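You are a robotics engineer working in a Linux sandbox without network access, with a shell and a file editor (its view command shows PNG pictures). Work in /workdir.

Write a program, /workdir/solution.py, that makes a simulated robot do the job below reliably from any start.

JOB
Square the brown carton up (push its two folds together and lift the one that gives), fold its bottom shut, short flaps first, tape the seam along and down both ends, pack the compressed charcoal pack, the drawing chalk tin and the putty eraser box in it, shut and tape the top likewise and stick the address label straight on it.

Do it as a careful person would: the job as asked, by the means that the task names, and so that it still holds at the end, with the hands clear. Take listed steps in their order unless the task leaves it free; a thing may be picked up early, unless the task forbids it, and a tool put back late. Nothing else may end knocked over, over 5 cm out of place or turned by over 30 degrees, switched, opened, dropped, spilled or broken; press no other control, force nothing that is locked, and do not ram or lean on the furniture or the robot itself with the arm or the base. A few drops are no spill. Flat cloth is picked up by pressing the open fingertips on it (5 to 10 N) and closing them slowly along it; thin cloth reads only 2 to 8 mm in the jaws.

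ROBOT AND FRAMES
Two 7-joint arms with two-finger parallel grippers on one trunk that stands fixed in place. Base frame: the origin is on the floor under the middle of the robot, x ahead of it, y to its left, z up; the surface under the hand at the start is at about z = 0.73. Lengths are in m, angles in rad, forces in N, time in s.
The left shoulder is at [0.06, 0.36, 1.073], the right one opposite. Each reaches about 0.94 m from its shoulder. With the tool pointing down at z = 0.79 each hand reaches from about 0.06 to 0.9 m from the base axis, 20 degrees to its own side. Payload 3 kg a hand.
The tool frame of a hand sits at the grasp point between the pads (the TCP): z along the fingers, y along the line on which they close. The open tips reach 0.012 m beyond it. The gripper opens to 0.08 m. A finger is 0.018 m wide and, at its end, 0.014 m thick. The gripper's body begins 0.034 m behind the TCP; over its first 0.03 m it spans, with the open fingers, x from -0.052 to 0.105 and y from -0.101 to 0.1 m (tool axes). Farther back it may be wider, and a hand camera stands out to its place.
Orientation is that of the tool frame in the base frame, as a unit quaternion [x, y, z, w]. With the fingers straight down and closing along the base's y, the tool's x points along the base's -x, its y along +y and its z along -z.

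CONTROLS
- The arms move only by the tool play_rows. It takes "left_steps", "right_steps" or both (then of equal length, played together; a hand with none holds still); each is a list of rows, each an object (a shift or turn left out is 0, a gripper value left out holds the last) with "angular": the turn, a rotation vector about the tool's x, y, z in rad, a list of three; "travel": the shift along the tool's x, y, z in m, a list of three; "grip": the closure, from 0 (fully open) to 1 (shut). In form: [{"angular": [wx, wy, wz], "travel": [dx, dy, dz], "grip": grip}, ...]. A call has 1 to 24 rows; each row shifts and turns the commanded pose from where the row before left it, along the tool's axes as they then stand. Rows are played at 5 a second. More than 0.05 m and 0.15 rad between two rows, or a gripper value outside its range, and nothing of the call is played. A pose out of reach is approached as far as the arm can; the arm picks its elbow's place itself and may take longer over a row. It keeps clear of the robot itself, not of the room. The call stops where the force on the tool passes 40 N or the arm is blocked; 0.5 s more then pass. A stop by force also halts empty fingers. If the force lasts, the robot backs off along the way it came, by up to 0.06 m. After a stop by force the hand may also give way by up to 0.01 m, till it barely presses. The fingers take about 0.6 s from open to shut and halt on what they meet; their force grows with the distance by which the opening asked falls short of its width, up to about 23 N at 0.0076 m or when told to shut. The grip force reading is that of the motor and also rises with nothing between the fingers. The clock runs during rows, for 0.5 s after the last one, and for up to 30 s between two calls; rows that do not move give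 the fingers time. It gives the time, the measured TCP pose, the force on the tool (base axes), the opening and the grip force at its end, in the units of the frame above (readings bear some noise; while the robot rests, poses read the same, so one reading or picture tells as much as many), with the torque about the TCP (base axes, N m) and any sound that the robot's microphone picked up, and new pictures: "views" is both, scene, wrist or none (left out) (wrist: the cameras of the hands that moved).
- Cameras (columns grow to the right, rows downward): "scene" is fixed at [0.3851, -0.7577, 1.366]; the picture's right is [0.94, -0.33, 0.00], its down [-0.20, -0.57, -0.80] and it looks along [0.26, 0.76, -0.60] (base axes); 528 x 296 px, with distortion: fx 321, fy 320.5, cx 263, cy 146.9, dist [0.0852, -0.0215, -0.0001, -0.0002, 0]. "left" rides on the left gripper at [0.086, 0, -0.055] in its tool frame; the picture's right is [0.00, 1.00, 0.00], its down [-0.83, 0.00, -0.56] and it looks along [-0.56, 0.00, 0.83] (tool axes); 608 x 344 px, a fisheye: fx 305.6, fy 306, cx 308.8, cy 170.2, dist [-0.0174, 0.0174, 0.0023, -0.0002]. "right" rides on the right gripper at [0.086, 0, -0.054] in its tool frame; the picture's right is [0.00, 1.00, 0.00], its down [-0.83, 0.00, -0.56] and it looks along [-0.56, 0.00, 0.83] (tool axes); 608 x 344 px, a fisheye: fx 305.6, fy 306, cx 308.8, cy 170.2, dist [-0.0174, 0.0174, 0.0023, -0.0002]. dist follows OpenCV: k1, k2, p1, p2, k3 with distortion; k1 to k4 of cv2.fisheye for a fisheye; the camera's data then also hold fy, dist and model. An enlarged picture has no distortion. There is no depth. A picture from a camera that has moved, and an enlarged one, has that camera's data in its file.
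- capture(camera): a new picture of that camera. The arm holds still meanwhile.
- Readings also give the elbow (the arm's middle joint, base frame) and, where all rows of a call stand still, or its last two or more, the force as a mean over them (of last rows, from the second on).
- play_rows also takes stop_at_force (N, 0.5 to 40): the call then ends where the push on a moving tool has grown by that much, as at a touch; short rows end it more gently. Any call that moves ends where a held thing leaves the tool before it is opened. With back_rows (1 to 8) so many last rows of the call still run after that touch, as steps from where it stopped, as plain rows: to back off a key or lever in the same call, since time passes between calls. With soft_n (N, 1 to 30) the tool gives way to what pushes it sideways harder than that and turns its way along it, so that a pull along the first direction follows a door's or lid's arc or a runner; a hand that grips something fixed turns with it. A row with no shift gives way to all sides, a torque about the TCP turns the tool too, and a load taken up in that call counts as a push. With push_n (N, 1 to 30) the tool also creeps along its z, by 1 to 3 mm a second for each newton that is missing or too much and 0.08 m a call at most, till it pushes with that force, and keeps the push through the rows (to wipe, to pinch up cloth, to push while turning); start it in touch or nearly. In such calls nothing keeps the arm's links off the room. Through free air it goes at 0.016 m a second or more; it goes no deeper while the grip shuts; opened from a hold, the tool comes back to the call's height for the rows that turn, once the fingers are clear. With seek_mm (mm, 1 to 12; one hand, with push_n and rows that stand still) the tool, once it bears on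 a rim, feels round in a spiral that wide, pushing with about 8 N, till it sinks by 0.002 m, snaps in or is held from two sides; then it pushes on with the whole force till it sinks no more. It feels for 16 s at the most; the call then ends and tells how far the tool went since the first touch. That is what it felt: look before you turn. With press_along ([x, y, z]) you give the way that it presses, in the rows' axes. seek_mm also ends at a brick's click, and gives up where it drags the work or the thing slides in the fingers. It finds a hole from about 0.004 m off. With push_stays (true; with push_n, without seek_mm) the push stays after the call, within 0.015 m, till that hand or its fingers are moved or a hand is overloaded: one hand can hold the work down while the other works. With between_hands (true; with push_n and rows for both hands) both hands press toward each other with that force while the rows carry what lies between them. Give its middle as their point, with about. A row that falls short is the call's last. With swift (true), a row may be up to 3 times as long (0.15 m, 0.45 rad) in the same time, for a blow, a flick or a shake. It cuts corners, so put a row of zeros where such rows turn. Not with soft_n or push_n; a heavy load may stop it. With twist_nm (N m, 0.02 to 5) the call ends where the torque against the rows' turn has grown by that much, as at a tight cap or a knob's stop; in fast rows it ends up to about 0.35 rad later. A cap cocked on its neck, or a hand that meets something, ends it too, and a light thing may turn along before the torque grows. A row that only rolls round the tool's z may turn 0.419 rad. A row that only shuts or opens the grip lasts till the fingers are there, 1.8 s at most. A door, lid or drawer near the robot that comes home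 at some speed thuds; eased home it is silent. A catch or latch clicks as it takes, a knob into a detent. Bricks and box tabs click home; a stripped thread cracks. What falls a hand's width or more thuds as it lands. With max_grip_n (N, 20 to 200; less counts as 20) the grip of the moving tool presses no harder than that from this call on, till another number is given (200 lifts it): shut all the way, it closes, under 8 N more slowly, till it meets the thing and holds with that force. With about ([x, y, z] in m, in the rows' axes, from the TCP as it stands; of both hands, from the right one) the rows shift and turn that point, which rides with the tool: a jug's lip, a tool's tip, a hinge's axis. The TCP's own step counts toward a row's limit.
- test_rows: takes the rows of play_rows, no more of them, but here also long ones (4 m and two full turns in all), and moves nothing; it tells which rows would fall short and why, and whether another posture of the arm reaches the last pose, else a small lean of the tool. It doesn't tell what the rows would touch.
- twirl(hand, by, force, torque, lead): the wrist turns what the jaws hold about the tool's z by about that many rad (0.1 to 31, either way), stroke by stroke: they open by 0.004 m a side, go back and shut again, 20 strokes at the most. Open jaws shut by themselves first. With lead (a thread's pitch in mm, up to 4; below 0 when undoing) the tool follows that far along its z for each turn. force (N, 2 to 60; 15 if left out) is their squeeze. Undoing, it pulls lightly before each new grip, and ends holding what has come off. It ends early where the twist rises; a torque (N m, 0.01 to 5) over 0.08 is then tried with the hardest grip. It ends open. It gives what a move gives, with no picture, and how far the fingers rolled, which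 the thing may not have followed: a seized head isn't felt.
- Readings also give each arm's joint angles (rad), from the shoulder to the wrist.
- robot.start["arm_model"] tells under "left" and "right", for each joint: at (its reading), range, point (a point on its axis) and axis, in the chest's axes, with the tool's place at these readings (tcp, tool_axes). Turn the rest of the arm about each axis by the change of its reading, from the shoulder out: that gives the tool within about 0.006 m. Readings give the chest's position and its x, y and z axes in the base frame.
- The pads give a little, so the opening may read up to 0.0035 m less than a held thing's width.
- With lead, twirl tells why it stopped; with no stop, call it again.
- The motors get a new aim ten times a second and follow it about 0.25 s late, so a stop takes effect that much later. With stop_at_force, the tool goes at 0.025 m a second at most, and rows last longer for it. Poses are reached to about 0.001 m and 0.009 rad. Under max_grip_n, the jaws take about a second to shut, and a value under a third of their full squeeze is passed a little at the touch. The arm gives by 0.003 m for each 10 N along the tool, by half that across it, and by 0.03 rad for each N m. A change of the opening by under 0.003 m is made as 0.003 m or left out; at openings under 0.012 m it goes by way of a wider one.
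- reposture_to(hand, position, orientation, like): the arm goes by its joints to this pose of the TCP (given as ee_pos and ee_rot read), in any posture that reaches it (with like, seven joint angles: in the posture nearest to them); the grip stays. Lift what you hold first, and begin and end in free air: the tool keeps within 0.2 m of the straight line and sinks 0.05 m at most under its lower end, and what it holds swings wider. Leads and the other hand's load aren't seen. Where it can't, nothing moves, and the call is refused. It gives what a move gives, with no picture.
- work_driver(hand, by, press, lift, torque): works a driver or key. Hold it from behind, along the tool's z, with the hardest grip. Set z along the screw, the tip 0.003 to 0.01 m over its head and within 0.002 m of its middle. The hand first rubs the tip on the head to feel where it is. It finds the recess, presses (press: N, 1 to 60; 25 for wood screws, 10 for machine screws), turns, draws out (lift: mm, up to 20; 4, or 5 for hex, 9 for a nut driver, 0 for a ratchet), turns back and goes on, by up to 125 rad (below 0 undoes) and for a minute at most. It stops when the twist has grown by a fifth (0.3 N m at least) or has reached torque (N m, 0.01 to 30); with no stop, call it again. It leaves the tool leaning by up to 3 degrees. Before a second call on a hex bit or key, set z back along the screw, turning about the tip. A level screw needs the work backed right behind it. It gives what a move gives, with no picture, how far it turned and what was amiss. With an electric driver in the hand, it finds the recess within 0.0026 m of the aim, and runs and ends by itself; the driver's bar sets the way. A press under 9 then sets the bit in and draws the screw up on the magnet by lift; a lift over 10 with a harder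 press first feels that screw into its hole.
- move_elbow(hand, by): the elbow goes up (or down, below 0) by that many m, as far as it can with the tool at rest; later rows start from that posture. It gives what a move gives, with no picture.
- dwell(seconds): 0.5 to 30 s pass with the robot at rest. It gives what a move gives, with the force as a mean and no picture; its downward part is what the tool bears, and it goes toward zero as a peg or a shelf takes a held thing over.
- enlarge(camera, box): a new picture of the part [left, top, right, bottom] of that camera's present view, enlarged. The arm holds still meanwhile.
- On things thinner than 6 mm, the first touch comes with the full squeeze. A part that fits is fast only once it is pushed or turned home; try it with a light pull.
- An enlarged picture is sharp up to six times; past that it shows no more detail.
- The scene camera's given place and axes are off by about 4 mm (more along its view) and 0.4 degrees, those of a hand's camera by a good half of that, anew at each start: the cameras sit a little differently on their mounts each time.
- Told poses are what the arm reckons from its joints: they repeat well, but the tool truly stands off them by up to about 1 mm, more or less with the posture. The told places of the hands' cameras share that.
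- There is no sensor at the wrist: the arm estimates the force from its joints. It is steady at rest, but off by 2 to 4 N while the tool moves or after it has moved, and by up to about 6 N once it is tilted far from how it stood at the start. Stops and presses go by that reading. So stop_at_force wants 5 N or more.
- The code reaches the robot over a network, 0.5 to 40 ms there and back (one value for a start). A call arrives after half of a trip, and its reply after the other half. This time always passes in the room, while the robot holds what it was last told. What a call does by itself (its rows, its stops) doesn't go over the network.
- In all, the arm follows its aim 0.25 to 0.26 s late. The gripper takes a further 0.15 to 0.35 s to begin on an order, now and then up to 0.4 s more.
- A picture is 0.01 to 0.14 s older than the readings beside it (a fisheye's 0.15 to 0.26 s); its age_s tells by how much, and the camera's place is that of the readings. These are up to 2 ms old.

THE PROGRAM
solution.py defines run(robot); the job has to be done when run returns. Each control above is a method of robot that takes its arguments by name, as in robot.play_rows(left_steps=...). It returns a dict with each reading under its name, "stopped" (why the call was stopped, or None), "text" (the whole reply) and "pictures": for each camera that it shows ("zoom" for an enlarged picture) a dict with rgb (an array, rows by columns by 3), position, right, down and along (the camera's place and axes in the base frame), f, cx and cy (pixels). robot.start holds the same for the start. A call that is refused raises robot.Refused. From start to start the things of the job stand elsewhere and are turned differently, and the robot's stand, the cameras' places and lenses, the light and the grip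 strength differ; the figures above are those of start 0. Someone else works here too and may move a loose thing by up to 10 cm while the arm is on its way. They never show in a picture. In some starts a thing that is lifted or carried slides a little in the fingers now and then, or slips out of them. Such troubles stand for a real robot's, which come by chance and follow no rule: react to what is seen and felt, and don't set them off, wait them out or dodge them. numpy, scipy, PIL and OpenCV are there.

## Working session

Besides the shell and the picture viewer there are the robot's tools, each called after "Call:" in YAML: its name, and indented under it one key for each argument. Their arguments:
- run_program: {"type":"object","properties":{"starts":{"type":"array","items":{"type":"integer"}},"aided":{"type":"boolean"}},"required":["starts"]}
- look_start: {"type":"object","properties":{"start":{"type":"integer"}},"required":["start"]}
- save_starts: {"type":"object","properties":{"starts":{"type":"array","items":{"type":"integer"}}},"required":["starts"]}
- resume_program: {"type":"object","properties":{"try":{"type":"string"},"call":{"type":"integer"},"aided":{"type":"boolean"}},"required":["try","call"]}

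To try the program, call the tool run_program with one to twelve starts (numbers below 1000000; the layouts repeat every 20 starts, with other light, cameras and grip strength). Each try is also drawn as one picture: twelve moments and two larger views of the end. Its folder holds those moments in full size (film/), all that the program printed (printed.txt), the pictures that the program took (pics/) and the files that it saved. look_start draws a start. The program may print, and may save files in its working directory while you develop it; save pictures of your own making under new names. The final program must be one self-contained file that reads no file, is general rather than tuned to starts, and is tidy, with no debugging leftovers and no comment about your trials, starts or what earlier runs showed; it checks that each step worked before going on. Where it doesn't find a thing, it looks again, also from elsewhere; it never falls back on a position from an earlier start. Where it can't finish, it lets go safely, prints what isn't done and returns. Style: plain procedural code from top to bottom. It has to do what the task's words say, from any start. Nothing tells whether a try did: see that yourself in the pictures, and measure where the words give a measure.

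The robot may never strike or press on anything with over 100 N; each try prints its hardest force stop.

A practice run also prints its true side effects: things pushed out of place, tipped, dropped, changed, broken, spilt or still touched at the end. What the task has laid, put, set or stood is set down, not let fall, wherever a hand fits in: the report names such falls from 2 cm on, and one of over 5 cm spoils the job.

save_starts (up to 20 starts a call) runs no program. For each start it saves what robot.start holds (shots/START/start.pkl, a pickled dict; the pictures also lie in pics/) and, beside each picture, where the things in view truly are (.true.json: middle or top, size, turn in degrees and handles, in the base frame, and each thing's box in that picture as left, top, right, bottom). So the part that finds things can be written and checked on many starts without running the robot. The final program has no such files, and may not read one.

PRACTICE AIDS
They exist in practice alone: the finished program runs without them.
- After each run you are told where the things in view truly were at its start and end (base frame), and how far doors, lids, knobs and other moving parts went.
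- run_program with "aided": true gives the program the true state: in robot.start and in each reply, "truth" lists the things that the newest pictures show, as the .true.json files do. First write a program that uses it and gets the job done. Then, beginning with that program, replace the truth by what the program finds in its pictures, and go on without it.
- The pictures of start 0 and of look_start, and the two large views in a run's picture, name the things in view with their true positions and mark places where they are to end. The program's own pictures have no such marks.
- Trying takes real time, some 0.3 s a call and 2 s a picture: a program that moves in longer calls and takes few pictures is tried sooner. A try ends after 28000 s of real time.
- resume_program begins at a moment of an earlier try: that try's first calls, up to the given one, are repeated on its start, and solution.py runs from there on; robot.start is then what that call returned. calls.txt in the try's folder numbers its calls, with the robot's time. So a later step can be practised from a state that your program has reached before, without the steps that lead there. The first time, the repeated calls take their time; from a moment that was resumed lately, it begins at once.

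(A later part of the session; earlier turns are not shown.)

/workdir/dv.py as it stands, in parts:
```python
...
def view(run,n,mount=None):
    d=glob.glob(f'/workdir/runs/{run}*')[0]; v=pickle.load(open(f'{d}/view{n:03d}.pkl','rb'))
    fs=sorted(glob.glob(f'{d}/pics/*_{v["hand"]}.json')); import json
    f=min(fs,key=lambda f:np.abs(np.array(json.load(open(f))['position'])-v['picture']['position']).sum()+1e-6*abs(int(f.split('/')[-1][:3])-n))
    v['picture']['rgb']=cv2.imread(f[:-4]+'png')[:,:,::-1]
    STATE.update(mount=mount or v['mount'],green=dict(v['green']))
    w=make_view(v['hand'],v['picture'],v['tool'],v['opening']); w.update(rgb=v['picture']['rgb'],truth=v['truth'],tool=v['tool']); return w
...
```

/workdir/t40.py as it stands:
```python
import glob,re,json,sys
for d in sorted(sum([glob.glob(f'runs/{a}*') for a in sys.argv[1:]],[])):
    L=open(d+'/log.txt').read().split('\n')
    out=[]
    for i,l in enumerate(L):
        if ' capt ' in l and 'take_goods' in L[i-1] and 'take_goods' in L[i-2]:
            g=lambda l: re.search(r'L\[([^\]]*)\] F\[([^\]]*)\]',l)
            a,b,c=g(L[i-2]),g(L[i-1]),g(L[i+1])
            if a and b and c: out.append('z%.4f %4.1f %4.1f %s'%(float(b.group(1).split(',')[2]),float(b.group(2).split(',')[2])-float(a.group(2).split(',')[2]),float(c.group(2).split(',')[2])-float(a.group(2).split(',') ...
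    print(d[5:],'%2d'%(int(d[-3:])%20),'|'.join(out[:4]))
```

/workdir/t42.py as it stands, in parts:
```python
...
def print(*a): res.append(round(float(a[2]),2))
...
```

Call:
run_program:
  starts: [265,262,143,134]
  aided: true

```text
start 265: the program ran to its end; ended at 531 s after 303 calls; force stops 0; side effects: none; picture: runs/130_start265/film.png
truly, at the start (base frame, m): brown carton middle [0.684, -0.128, 0.732], turned -107.0 degrees; compressed charcoal pack middle [0.567, 0.132, 0.76], turned 92.0 degrees; brown carton inside top [0.646, -0.116, 0.813], turned -107.0 degrees; drawing chalk tin middle [0.658, 0.12, 0.759], turned 92.0 degrees; putty eraser box middle [0.644, 0.235, 0.765], turned -178.0 degrees; address label middle [0.784, 0.107, 0.805], turned -120.0 degrees; brown carton back bottom flap middle [0.554, -0.255, 0.741], turned to 0.0 degrees (shut 90.0, open 0.0); brown carton right bottom flap middle [0.549, -0.285, 0.735], turned to -0.0 degrees (shut 90.0, open 0.0); brown carton back wall middle [0.636, -0.28, 0.741], turned to 178.0 degrees (shut 90.0, open 0.0); brown carton front bottom flap middle [0.602, -0.102, 0.732], turned to 0.0 degrees (shut 90.0, open 0.0); brown carton back top flap middle [0.719, -0.306, 0.741], turned to 0.0 degrees (shut 90.0, open 0.0); brown carton left bottom flap middle [0.614, -0.074, 0.738], turned to 0.0 degrees (shut 90.0, open 0.0); brown carton left wall middle [0.693, -0.099, 0.738], turned to 2.0 degrees (shut 90.0, open 0.0); order board middle [0.611, 0.164, 0.746], turned 92.0 degrees; brown carton front top flap middle [0.767, -0.154, 0.732], turned to 0.0 degrees (shut 90.0, open 0.0); brown carton left top flap middle [0.772, -0.124, 0.738], turned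 to 0.0 degrees (shut 90.0, open 0.0)
truly, at the end (base frame, m): brown carton middle [0.565, -0.251, 0.777], turned 180.0 degrees; compressed charcoal pack middle [0.563, -0.167, 0.746], turned 90.0 degrees; drawing chalk tin middle [0.561, -0.165, 0.769], turned 90.0 degrees; putty eraser box middle [0.561, -0.163, 0.797], turned -90.0 degrees; address label middle [0.784, 0.107, 0.805], turned -120.0 degrees; brown carton right top flap middle [0.451, -0.169, 0.86], turned to -0.0 degrees (shut 90.0, open 0.0); brown carton left top flap middle [0.675, -0.17, 0.86], turned to 0.0 degrees (shut 90.0, open 0.0); brown carton back top flap middle [0.56, -0.057, 0.85], turned to -48.6 degrees (shut 90.0, open 0.0); brown carton front top flap middle [0.565, -0.282, 0.85], turned to -49.3 degrees (shut 90.0, open 0.0); brown carton back wall middle [0.56, -0.088, 0.777], turned to 92.0 degrees (shut 90.0, open 0.0); brown carton right wall middle [0.451, -0.169, 0.777], turned to 88.0 degrees (shut 90.0, open 0.0); brown carton left wall middle [0.675, -0.17, 0.777], turned to 88.0 degrees (shut 90.0, open 0.0); brown carton back bottom flap middle [0.56, -0.128, 0.732], turned to 90.1 degrees (shut 90.0, open 0.0); brown carton front bottom flap middle [0.565, -0.211, 0.732], turned to 90.2 degrees (shut 90.0, open 0.0); brown carton right bottom flap middle [0.492, -0.168, 0.736], turned to 89.9 degrees (shut 90.0, open 0.0); brown carton left bottom flap middle [0.634, -0.171, 0.736], turned to 89.9 degrees (shut 90.0, open 0.0)
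truly, parts that move: brown carton back bottom flap turns from 90 (shut) to 0 (open) degrees: 0 at the start, -2.4 to 90.4 on the way, 90.1 at the end; brown carton right bottom flap turns from 90 (shut) to 0 (open) degrees: -0 at the start, -0 to 151.7 on the way, 89.9 at the end; brown carton back wall turns from 90 (shut) to 0 (open) degrees: 178 at the start, 45 to 178 on the way, 92 at the end; brown carton front bottom flap turns from 90 (shut) to 0 (open) degrees: 0 at the start, 0 to 90.4 on the way, 90.2 at the end; brown carton back top flap turns from 90 (shut) to 0 (open) degrees: 0 at the start, -84.5 to 1.2 on the way, -48.6 at the end; brown carton left bottom flap turns from 90 (shut) to 0 (open) degrees: 0 at the start, 0 to 151 on the way, 89.9 at the end; brown carton left wall turns from 90 (shut) to 0 (open) degrees: 2 at the start, 2 to 135 on the way, 88 at the end; brown carton front top flap turns from 90 (shut) to 0 (open) degrees: 0 at the start, -85.7 to 2.4 on the way, -49.3 at the end
[13 #303] end #303 t531 cpu 13

start 262: the program ran to its end; ended at 599 s after 331 calls; force stops 0; side effects: none; picture: runs/130_start262/film.png
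truly, at the start (base frame, m): brown carton middle [0.698, -0.082, 0.732], turned -92.0 degrees; compressed charcoal pack middle [0.607, 0.13, 0.76], turned 88.0 degrees; brown carton inside top [0.658, -0.081, 0.813], turned -92.0 degrees; drawing chalk tin middle [0.696, 0.112, 0.759], turned 88.0 degrees; putty eraser box middle [0.69, 0.227, 0.765], turned 178.0 degrees; address label middle [0.818, 0.122, 0.805], turned -85.0 degrees; brown carton back bottom flap middle [0.607, -0.24, 0.741], turned to 0.0 degrees (shut 90.0, open 0.0); brown carton right bottom flap middle [0.61, -0.27, 0.735], turned to -0.0 degrees (shut 90.0, open 0.0); brown carton back wall middle [0.693, -0.242, 0.741], turned to 178.0 degrees (shut 90.0, open 0.0); brown carton right wall middle [0.693, -0.273, 0.735], turned to 2.0 degrees (shut 90.0, open 0.0); brown carton front bottom flap middle [0.611, -0.08, 0.732], turned to 0.0 degrees (shut 90.0, open 0.0); brown carton left bottom flap middle [0.616, -0.05, 0.738], turned to 0.0 degrees (shut 90.0, open 0.0); order board middle [0.653, 0.158, 0.746], turned 88.0 degrees; brown carton back top flap middle [0.78, -0.245, 0.741], turned to 0.0 degrees (shut 90.0, open 0.0); brown carton left wall middle [0.699, -0.052, 0.738], turned to 2.0 degrees (shut 90.0, open 0.0); brown carton front top flap middle [0.784, -0.085, 0.732], turned to 0.0 degrees (shut 90.0, open 0.0)
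truly, at the end (base frame, m): brown carton middle [0.609, -0.25, 0.777], turned -180.0 degrees; compressed charcoal pack middle [0.604, -0.162, 0.746], turned 89.0 degrees; brown carton inside top [0.609, -0.169, 0.738], turned -180.0 degrees; drawing chalk tin middle [0.696, 0.101, 0.771], turned 102.0 degrees; putty eraser box middle [0.69, 0.227, 0.765], turned 178.0 degrees; address label middle [0.818, 0.122, 0.805], turned -85.0 degrees; brown carton back top flap middle [0.602, -0.056, 0.849], turned to -49.6 degrees (shut 90.0, open 0.0); order board middle [0.653, 0.158, 0.746], turned 88.0 degrees; brown carton right top flap middle [0.494, -0.169, 0.86], turned to -0.0 degrees (shut 90.0, open 0.0); brown carton front top flap middle [0.609, -0.281, 0.85], turned to -48.9 degrees (shut 90.0, open 0.0); brown carton back wall middle [0.602, -0.087, 0.777], turned to 92.4 degrees (shut 90.0, open 0.0); red tape gun middle [0.714, -0.692, 0.759], turned 0.0 degrees
truly, parts that move: brown carton back bottom flap turns from 90 (shut) to 0 (open) degrees: 0 at the start, -2.3 to 90.3 on the way, 90.1 at the end; brown carton right bottom flap turns from 90 (shut) to 0 (open) degrees: -0 at the start, -0 to 149.3 on the way, 89.8 at the end; brown carton back wall turns from 90 (shut) to 0 (open) degrees: 178 at the start, 45 to 178 on the way, 92.4 at the end; brown carton right wall turns from 90 (shut) to 0 (open) degrees: 2 at the start, 2 to 135 on the way, 87.6 at the end; brown carton front bottom flap turns from 90 (shut) to 0 (open) degrees: 0 at the start, 0 to 90.3 on the way, 90.1 at the end; brown carton left bottom flap turns from 90 (shut) to 0 (open) degrees: 0 at the start, 0 to 153.1 on the way, 89.8 at the end; brown carton back top flap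 turns from 90 (shut) to 0 (open) degrees: 0 at the start, -86.2 to 1 on the way, -49.6 at the end; brown carton left wall turns from 90 (shut) to 0 (open) degrees: 2 at the start, 2 to 135 on the way, 87.6 at the end
[11 #267] Trouble: the chalk tin slipped out of the jaws
[11 #283] Trouble: the chalk tin is not to be seen
[11 #298] Trouble: the chalk tin is not to be seen
[11 #313] Trouble: the chalk tin is not to be seen
[11 #328] Trouble: the chalk tin is not to be seen
[11 #331] Not done: pack the chalk tin; pack the eraser box; fold the top's short flaps; fold the top's long flaps; tape the top; take the label; lay the label on the car
[11 #331] end #331 t599 cpu 27

start 143: the program ran to its end; ended at 549 s after 313 calls; force stops 0; side effects: none; picture: runs/130_start143/film.png
truly, at the start (base frame, m): brown carton middle [0.541, -0.174, 0.732], turned -82.0 degrees; compressed charcoal pack middle [0.55, 0.145, 0.76], turned -88.0 degrees; brown carton inside top [0.502, -0.179, 0.813], turned -82.0 degrees; drawing chalk tin middle [0.459, 0.157, 0.759], turned -88.0 degrees; putty eraser box middle [0.473, 0.043, 0.765], turned 2.0 degrees; address label middle [0.663, 0.122, 0.805], turned -104.0 degrees; order board middle [0.506, 0.114, 0.746], turned -88.0 degrees; brown carton front bottom flap middle [0.456, -0.186, 0.732], turned to 0.0 degrees (shut 90.0, open 0.0); brown carton left bottom flap middle [0.455, -0.156, 0.738], turned to 0.0 degrees (shut 90.0, open 0.0); brown carton back bottom flap middle [0.478, -0.344, 0.741], turned to 0.0 degrees (shut 90.0, open 0.0); brown carton left wall middle [0.537, -0.144, 0.738], turned to 2.0 degrees (shut 90.0, open 0.0); brown carton back wall middle [0.564, -0.332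, 0.741], turned to 178.0 degrees (shut 90.0, open 0.0); label feeder middle [0.688, 0.115, 0.767], turned -104.0 degrees; brown carton left top flap middle [0.618, -0.132, 0.738], turned to 0.0 degrees (shut 90.0, open 0.0); brown carton front top flap middle [0.627, -0.162, 0.732], turned to 0.0 degrees (shut 90.0, open 0.0); brown carton back top flap middle [0.649, -0.32, 0.741], turned to 0.0 degrees (shut 90.0, open 0.0)
truly, at the end (base frame, m): brown carton middle [0.564, -0.296, 0.777], turned -180.0 degrees; compressed charcoal pack middle [0.561, -0.209, 0.746], turned -90.0 degrees; brown carton inside top [0.564, -0.215, 0.738], turned -180.0 degrees; drawing chalk tin middle [0.561, -0.211, 0.769], turned -90.0 degrees; putty eraser box middle [0.561, -0.21, 0.797], turned 90.0 degrees; address label middle [0.663, 0.122, 0.805], turned -104.0 degrees; brown carton right top flap middle [0.449, -0.215, 0.86], turned to -0.0 degrees (shut 90.0, open 0.0); brown carton left top flap middle [0.673, -0.214, 0.86], turned to 0.0 degrees (shut 90.0, open 0.0); brown carton back top flap middle [0.558, -0.102, 0.85], turned to -49.1 degrees (shut 90.0, open 0.0); brown carton front top flap middle [0.564, -0.327, 0.85], turned to -49.3 degrees (shut 90.0, open 0.0); brown carton back wall middle [0.558, -0.133, 0.777], turned to 92.4 degrees (shut 90.0, open 0.0); brown carton right wall middle [0.449, -0.215, 0.777], turned to 87.6 degrees (shut 90.0, open 0.0); brown carton left wall middle [0.673, -0.214, 0.777], turned to 87.6 degrees (shut 90.0, open 0.0); brown carton back bottom flap middle [0.558, -0.173, 0.732], turned to 90.1 degrees (shut 90.0, open 0.0); brown carton front bottom flap middle [0.564, -0.256, 0.732], turned to 90.1 degrees (shut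 90.0, open 0.0); brown carton right bottom flap middle [0.49, -0.213, 0.736], turned to 89.8 degrees (shut 90.0, open 0.0)
truly, parts that move: brown carton front bottom flap turns from 90 (shut) to 0 (open) degrees: 0 at the start, -0.2 to 90.3 on the way, 90.1 at the end; brown carton left bottom flap turns from 90 (shut) to 0 (open) degrees: 0 at the start, 0 to 149.4 on the way, 89.8 at the end; brown carton back bottom flap turns from 90 (shut) to 0 (open) degrees: 0 at the start, -2.3 to 90.3 on the way, 90.1 at the end; brown carton left wall turns from 90 (shut) to 0 (open) degrees: 2 at the start, 2 to 135 on the way, 87.6 at the end; brown carton back wall turns from 90 (shut) to 0 (open) degrees: 178 at the start, 45 to 178 on the way, 92.4 at the end; brown carton left top flap turns from 90 (shut) to 0 (open) degrees: 0 at the start, 0 to 0 on the way, 0 at the end; brown carton front top flap turns from 90 (shut) to 0 (open) degrees: 0 at the start, -85.8 to 2.6 on the way, -49.3 at the end; brown carton back top flap turns from 90 (shut) to 0 (open) degrees: 0 at the start, -85.4 to 1.1 on the way, -49.1 at the end
[13 #313] end #313 t549 cpu 21

start 134: the program ran to its end; ended at 689 s after 382 calls; force stops 0; side effects: none; picture: runs/130_start134/film.png
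truly, at the start (base frame, m): brown carton middle [0.643, -0.105, 0.732], turned -90.0 degrees; compressed charcoal pack middle [0.626, 0.267, 0.76], turned -90.0 degrees; brown carton inside top [0.603, -0.105, 0.813], turned -90.0 degrees; drawing chalk tin middle [0.536, 0.282, 0.759], turned -90.0 degrees; putty eraser box middle [0.546, 0.167, 0.765], turned 0.0 degrees; address label middle [0.76, 0.14, 0.805], turned -90.0 degrees; brown carton back bottom flap middle [0.557, -0.265, 0.741], turned to 0.0 degrees (shut 90.0, open 0.0); brown carton back wall middle [0.643, -0.265, 0.741], turned to 178.0 degrees (shut 90.0, open 0.0); brown carton front bottom flap middle [0.557, -0.105, 0.732], turned to 0.0 degrees (shut 90.0, open 0.0); brown carton left bottom flap middle [0.561, -0.075, 0.738], turned to 0.0 degrees (shut 90.0, open 0.0); order board middle [0.581, 0.237, 0.746], turned -90.0 degrees; brown carton left wall middle [0.643, -0.075, 0.738], turned to 2.0 degrees (shut 90.0, open 0.0); brown carton back top flap middle [0.729, -0.265, 0.741], turned to 0.0 degrees (shut 90.0, open 0.0); brown carton front top flap middle [0.729, -0.105, 0.732], turned to 0.0 degrees (shut 90.0, open 0.0); brown carton left top flap middle [0.725, -0.075, 0.738], turned to 0.0 degrees (shut 90.0, open 0.0); red tape gun middle [0.674, -0.496, 0.759], turned 10.0 degrees
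truly, at the end (base frame, m): brown carton middle [0.562, -0.252, 0.777], turned -180.0 degrees; compressed charcoal pack middle [0.558, -0.167, 0.746], turned -89.0 degrees; drawing chalk tin middle [0.56, -0.168, 0.769], turned -90.0 degrees; putty eraser box middle [0.558, -0.17, 0.797], turned 91.0 degrees; address label middle [0.76, 0.14, 0.805], turned -90.0 degrees; brown carton right top flap middle [0.446, -0.171, 0.86], turned to -0.0 degrees (shut 90.0, open 0.0); brown carton left top flap middle [0.67, -0.169, 0.86], turned to 0.0 degrees (shut 90.0, open 0.0); brown carton back top flap middle [0.554, -0.058, 0.85], turned to -48.2 degrees (shut 90.0, open 0.0); brown carton front top flap middle [0.562, -0.283, 0.85], turned to -49.2 degrees (shut 90.0, open 0.0); brown carton back wall middle [0.554, -0.089, 0.777], turned to 92.4 degrees (shut 90.0, open 0.0); brown carton right wall middle [0.446, -0.171, 0.777], turned to 87.6 degrees (shut 90.0, open 0.0); brown carton left wall middle [0.67, -0.169, 0.777], turned to 87.6 degrees (shut 90.0, open 0.0); brown carton back bottom flap middle [0.554, -0.129, 0.732], turned to 90.1 degrees (shut 90.0, open 0.0); brown carton front bottom flap middle [0.561, -0.211, 0.732], turned to 90.1 degrees (shut 90.0, open 0.0); brown carton right bottom flap middle [0.487, -0.169, 0.736], turned to 89.8 degrees (shut 90.0, open 0.0); brown carton left bottom flap middle [0.629, -0.171, 0.736], turned to 89.8 degrees (shut 90.0, open 0.0)
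truly, parts that move: brown carton back bottom flap turns from 90 (shut) to 0 (open) degrees: 0 at the start, -2.3 to 90.3 on the way, 90.1 at the end; brown carton back wall turns from 90 (shut) to 0 (open) degrees: 178 at the start, 45 to 178 on the way, 92.4 at the end; brown carton front bottom flap turns from 90 (shut) to 0 (open) degrees: 0 at the start, 0 to 90.3 on the way, 90.1 at the end; brown carton left bottom flap turns from 90 (shut) to 0 (open) degrees: 0 at the start, 0 to 149.1 on the way, 89.8 at the end; brown carton left wall turns from 90 (shut) to 0 (open) degrees: 2 at the start, 2 to 135 on the way, 87.6 at the end; brown carton back top flap turns from 90 (shut) to 0 (open) degrees: 0 at the start, -84 to 12.8 on the way, -48.2 at the end; brown carton front top flap turns from 90 (shut) to 0 (open) degrees: 0 at the start, -85.5 to 12.8 on the way, -49.2 at the end; brown carton left top flap turns from 90 (shut) to 0 (open) degrees: 0 at the start, 0 to 0 on the way, 0 at the end
[6 #145] Trouble: the tape gun slipped out of the jaws
[13 #382] end #382 t689 cpu 15
```

```bash
cd /workdir; ./lg 130_start262 262 268 | cut -c1-170; python3 - <<'EOF'
from dv import *
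import re
L=open('runs/130_start262/log.txt').read().split('\n')
c=[int(l.split()[0]) for l in L if ' capt ' in l and 274<int(l.split()[0])<284]; print(c)
V=[view('130_start262',n) for n in c]; V=[v for v in V if v['hand']=='left'][-4:]
print(V[0]['truth'].get('drawing chalk tin'))
cv2.imwrite('v/a.png',np.vstack([np.hstack([v['rgb'][:,:,::-1] for v in V[:2]]),np.hstack([v['rgb'][:,:,::-1] for v in V[2:]])]))
EOF
for d in runs/130* ; do echo -n "${d:5} "; grep -h "LIKE" $d/dbg.txt | awk '{printf "%s:%s ", substr($2,1,4), $4}'; echo; done; python3 t40.py 130
```

```text
262 t468 take_goods:1486| L[0.6973,0.1153,0.7711] F[1.0,1.5,0.7] o0.0621 | bbf=90 btf=-50 fbf=90 lbf=90 lw=88 rbf=90 c[0.609,-0.25,0.777] y-180 t90 | 
264 t469 set_jaws:418| L[0.6972,0.1151,0.771] F[0.4,2.3,-0.4] o0.0461 | bbf=90 btf=-50 fbf=90 lbf=90 lw=88 rbf=90 c[0.609,-0.25,0.777] y-180 t90 | 
265 t470 take_goods:1488| L[0.6907,0.1146,0.8008] F[-0.2,0.8,-1.3] o0.0461 | bbf=90 btf=-50 fbf=90 lbf=90 lw=88 rbf=90 c[0.609,-0.25,0.777] y-180 t90 | 
266 t472 travel:490| L[0.6709,0.051,0.9507] F[0.2,1.1,0.6] o0.0000 | bbf=90 btf=-50 lbf=90 lw=88 c[0.609,-0.25,0.777] y-180 t90 | heard: thud stopped in row 7 (left hand)
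267 t473 set_jaws:418| L[0.6709,0.0509,0.9507] F[-0.1,1.4,0.2] o0.0000 | bbf=90 btf=-50 lbf=90 lw=88 c[0.609,-0.25,0.777] y-180 t90 | 
268 t474 let_go:1624| L[0.6688,0.0586,0.9895] F[-0.4,-0.1,-0.2] o0.0000 R[0.4797,-0.5799,1.1419] F[0.0,-0.6,-1.7] o0.0722 | bbf=90 btf=-50 lbf=90 lw=88 c[0.609,-0.25,0.77
[275, 277, 279, 281, 283]
{'name': 'drawing chalk tin', 'centre': [0.696, 0.101, 0.771], 'size': [0.095, 0.046, 0.022], 'yaw': 102.0, 'tilt': 90, 'foot_top_z': [0.748, 0.794]}
130_start134 char:0.89 char:0.92 chal:0.88 chal:0.61 eras:0.89 eras:0.84 
130_start143 char:0.9 char:0.88 chal:0.88 chal:0.88 eras:0.9 eras:0.9 
130_start262 char:0.59 char:0.88 chal:0.75 
130_start265 char:0.91 char:0.86 chal:0.85 chal:0.83 eras:0.94 eras:0.9 
130_start134 14 z0.7752  1.8  1.2  |z0.7711 -0.4 -0.4  |z0.7827  0.4  0.4  
130_start143  3 z0.7745  0.1  0.7  |z0.7704  3.4  2.5  |z0.7830  1.0  1.1  
130_start262  2 z0.7743 -0.2 -0.5  |z0.7711  1.1  0.0  
130_start265  5 z0.7748 -0.8 -0.4  |z0.7705 -0.4 -0.3  |z0.7834  0.5  0.4  
```

View /workdir/v/a.png

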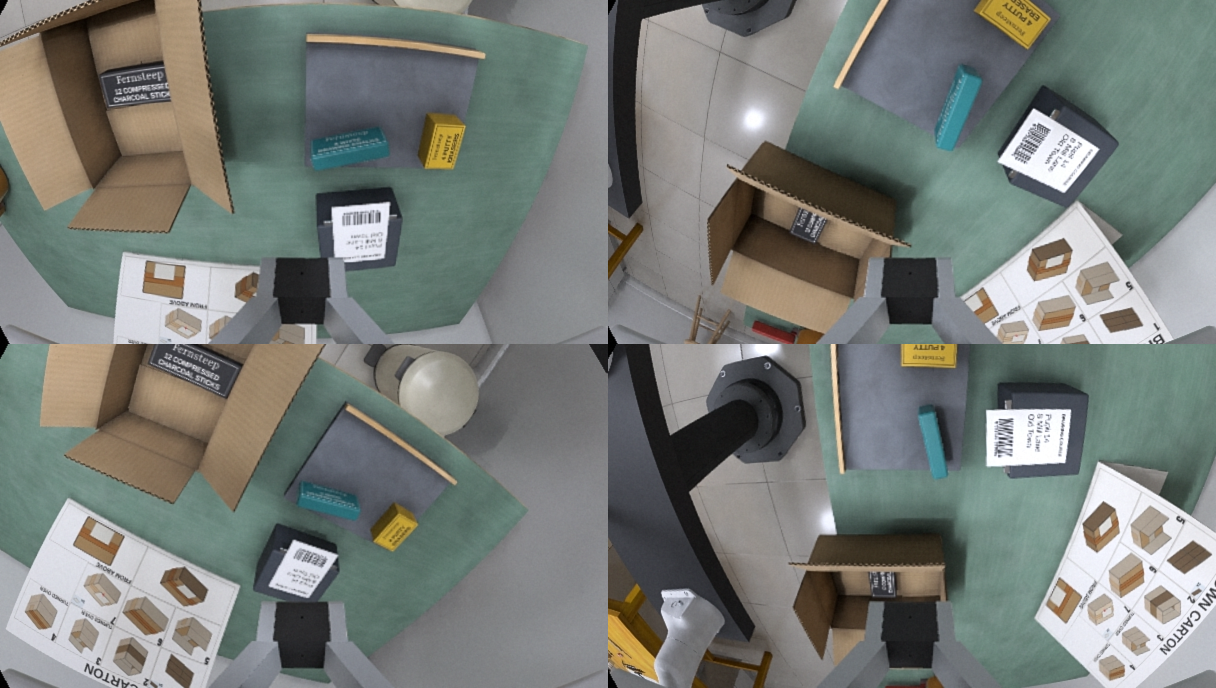

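```bash
cd /workdir && ls && wc -l src/* && cat mk.py
```

```text
cam.py
dv.py
e1.py
e_label.py
ed.py
fallback_112.py
fl.sh
kin.py
lg
lib0.py
mk.py
mkx.py
p.py
pics
pr.sh
runs
shots
solution.py
src
src_075
src_087
src_109
src_112
src_121
src_126
start0
t1.py
t10.py
t11.py
t12.py
t13.py
t14.py
t15.py
t16.py
t17.py
t18.py
t19.py
t2.py
t20.py
t21.py
t22.py
t23.py
t24.py
t25.py
t26.py
t27.py
t28.py
t29.py
t3.py
t30.py
t31.py
t32.py
t33.py
t34.py
t35.py
t36.py
t37.py
t38.py
t39.py
t4.py
t40.py
t41.py
t42.py
t5.py
t6.py
t7.py
t8.py
t9.py
tile.py
v
x.py
  241 src/a_head.py
   92 src/b_shapes.py
  175 src/c_robot.py
  292 src/d_vision.py
  886 src/e_steps.py
  109 src/z_dbg.py
 1795 total
#!/usr/bin/env python3
# mk.py final | mk.py [last] | mk.py resume <try> <first> [last]
import sys,glob,base64,os
src=''.join(open(f'/workdir/src/{f}.py').read() for f in ('a_head','b_shapes','c_robot','d_vision','e_steps'))
a=sys.argv[1:]
if a[:1]==['final']: src=''.join(l for l in src.splitlines(True) if not l.rstrip().endswith('# dbg'))
if a[:1]!=['final']:
    first,last,call,res=0,99,0,None
    if a[:1]==['resume']:
        first=int(a[2]); f=glob.glob(f'/workdir/runs/{a[1]}*/state_{first:02d}_*.pkl'); assert len(f)==1,f; f=f[0]
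        call=int(f[:-4].split('_')[-1]); res=base64.b64encode(open(f,'rb').read()).decode(); last=int(a[3]) if a[3:] else 99
        print('resume',f.split('/')[-2],'call',call)
    elif a: last=int(a[0])
    src+=f'\n\nFIRST,LAST,FIRST_CALL,RESYNC,RESUME={first},{last},{call},False,{res!r}\nINJECT={os.environ.get("INJECT")}\nSTRESS={os.environ.get("STRESS","(0,0)")}\n'+open('/workdir/src/z_dbg.py').read()
open('/workdir/solution.py','w').write(src); compile(src,'solution.py','exec')
```

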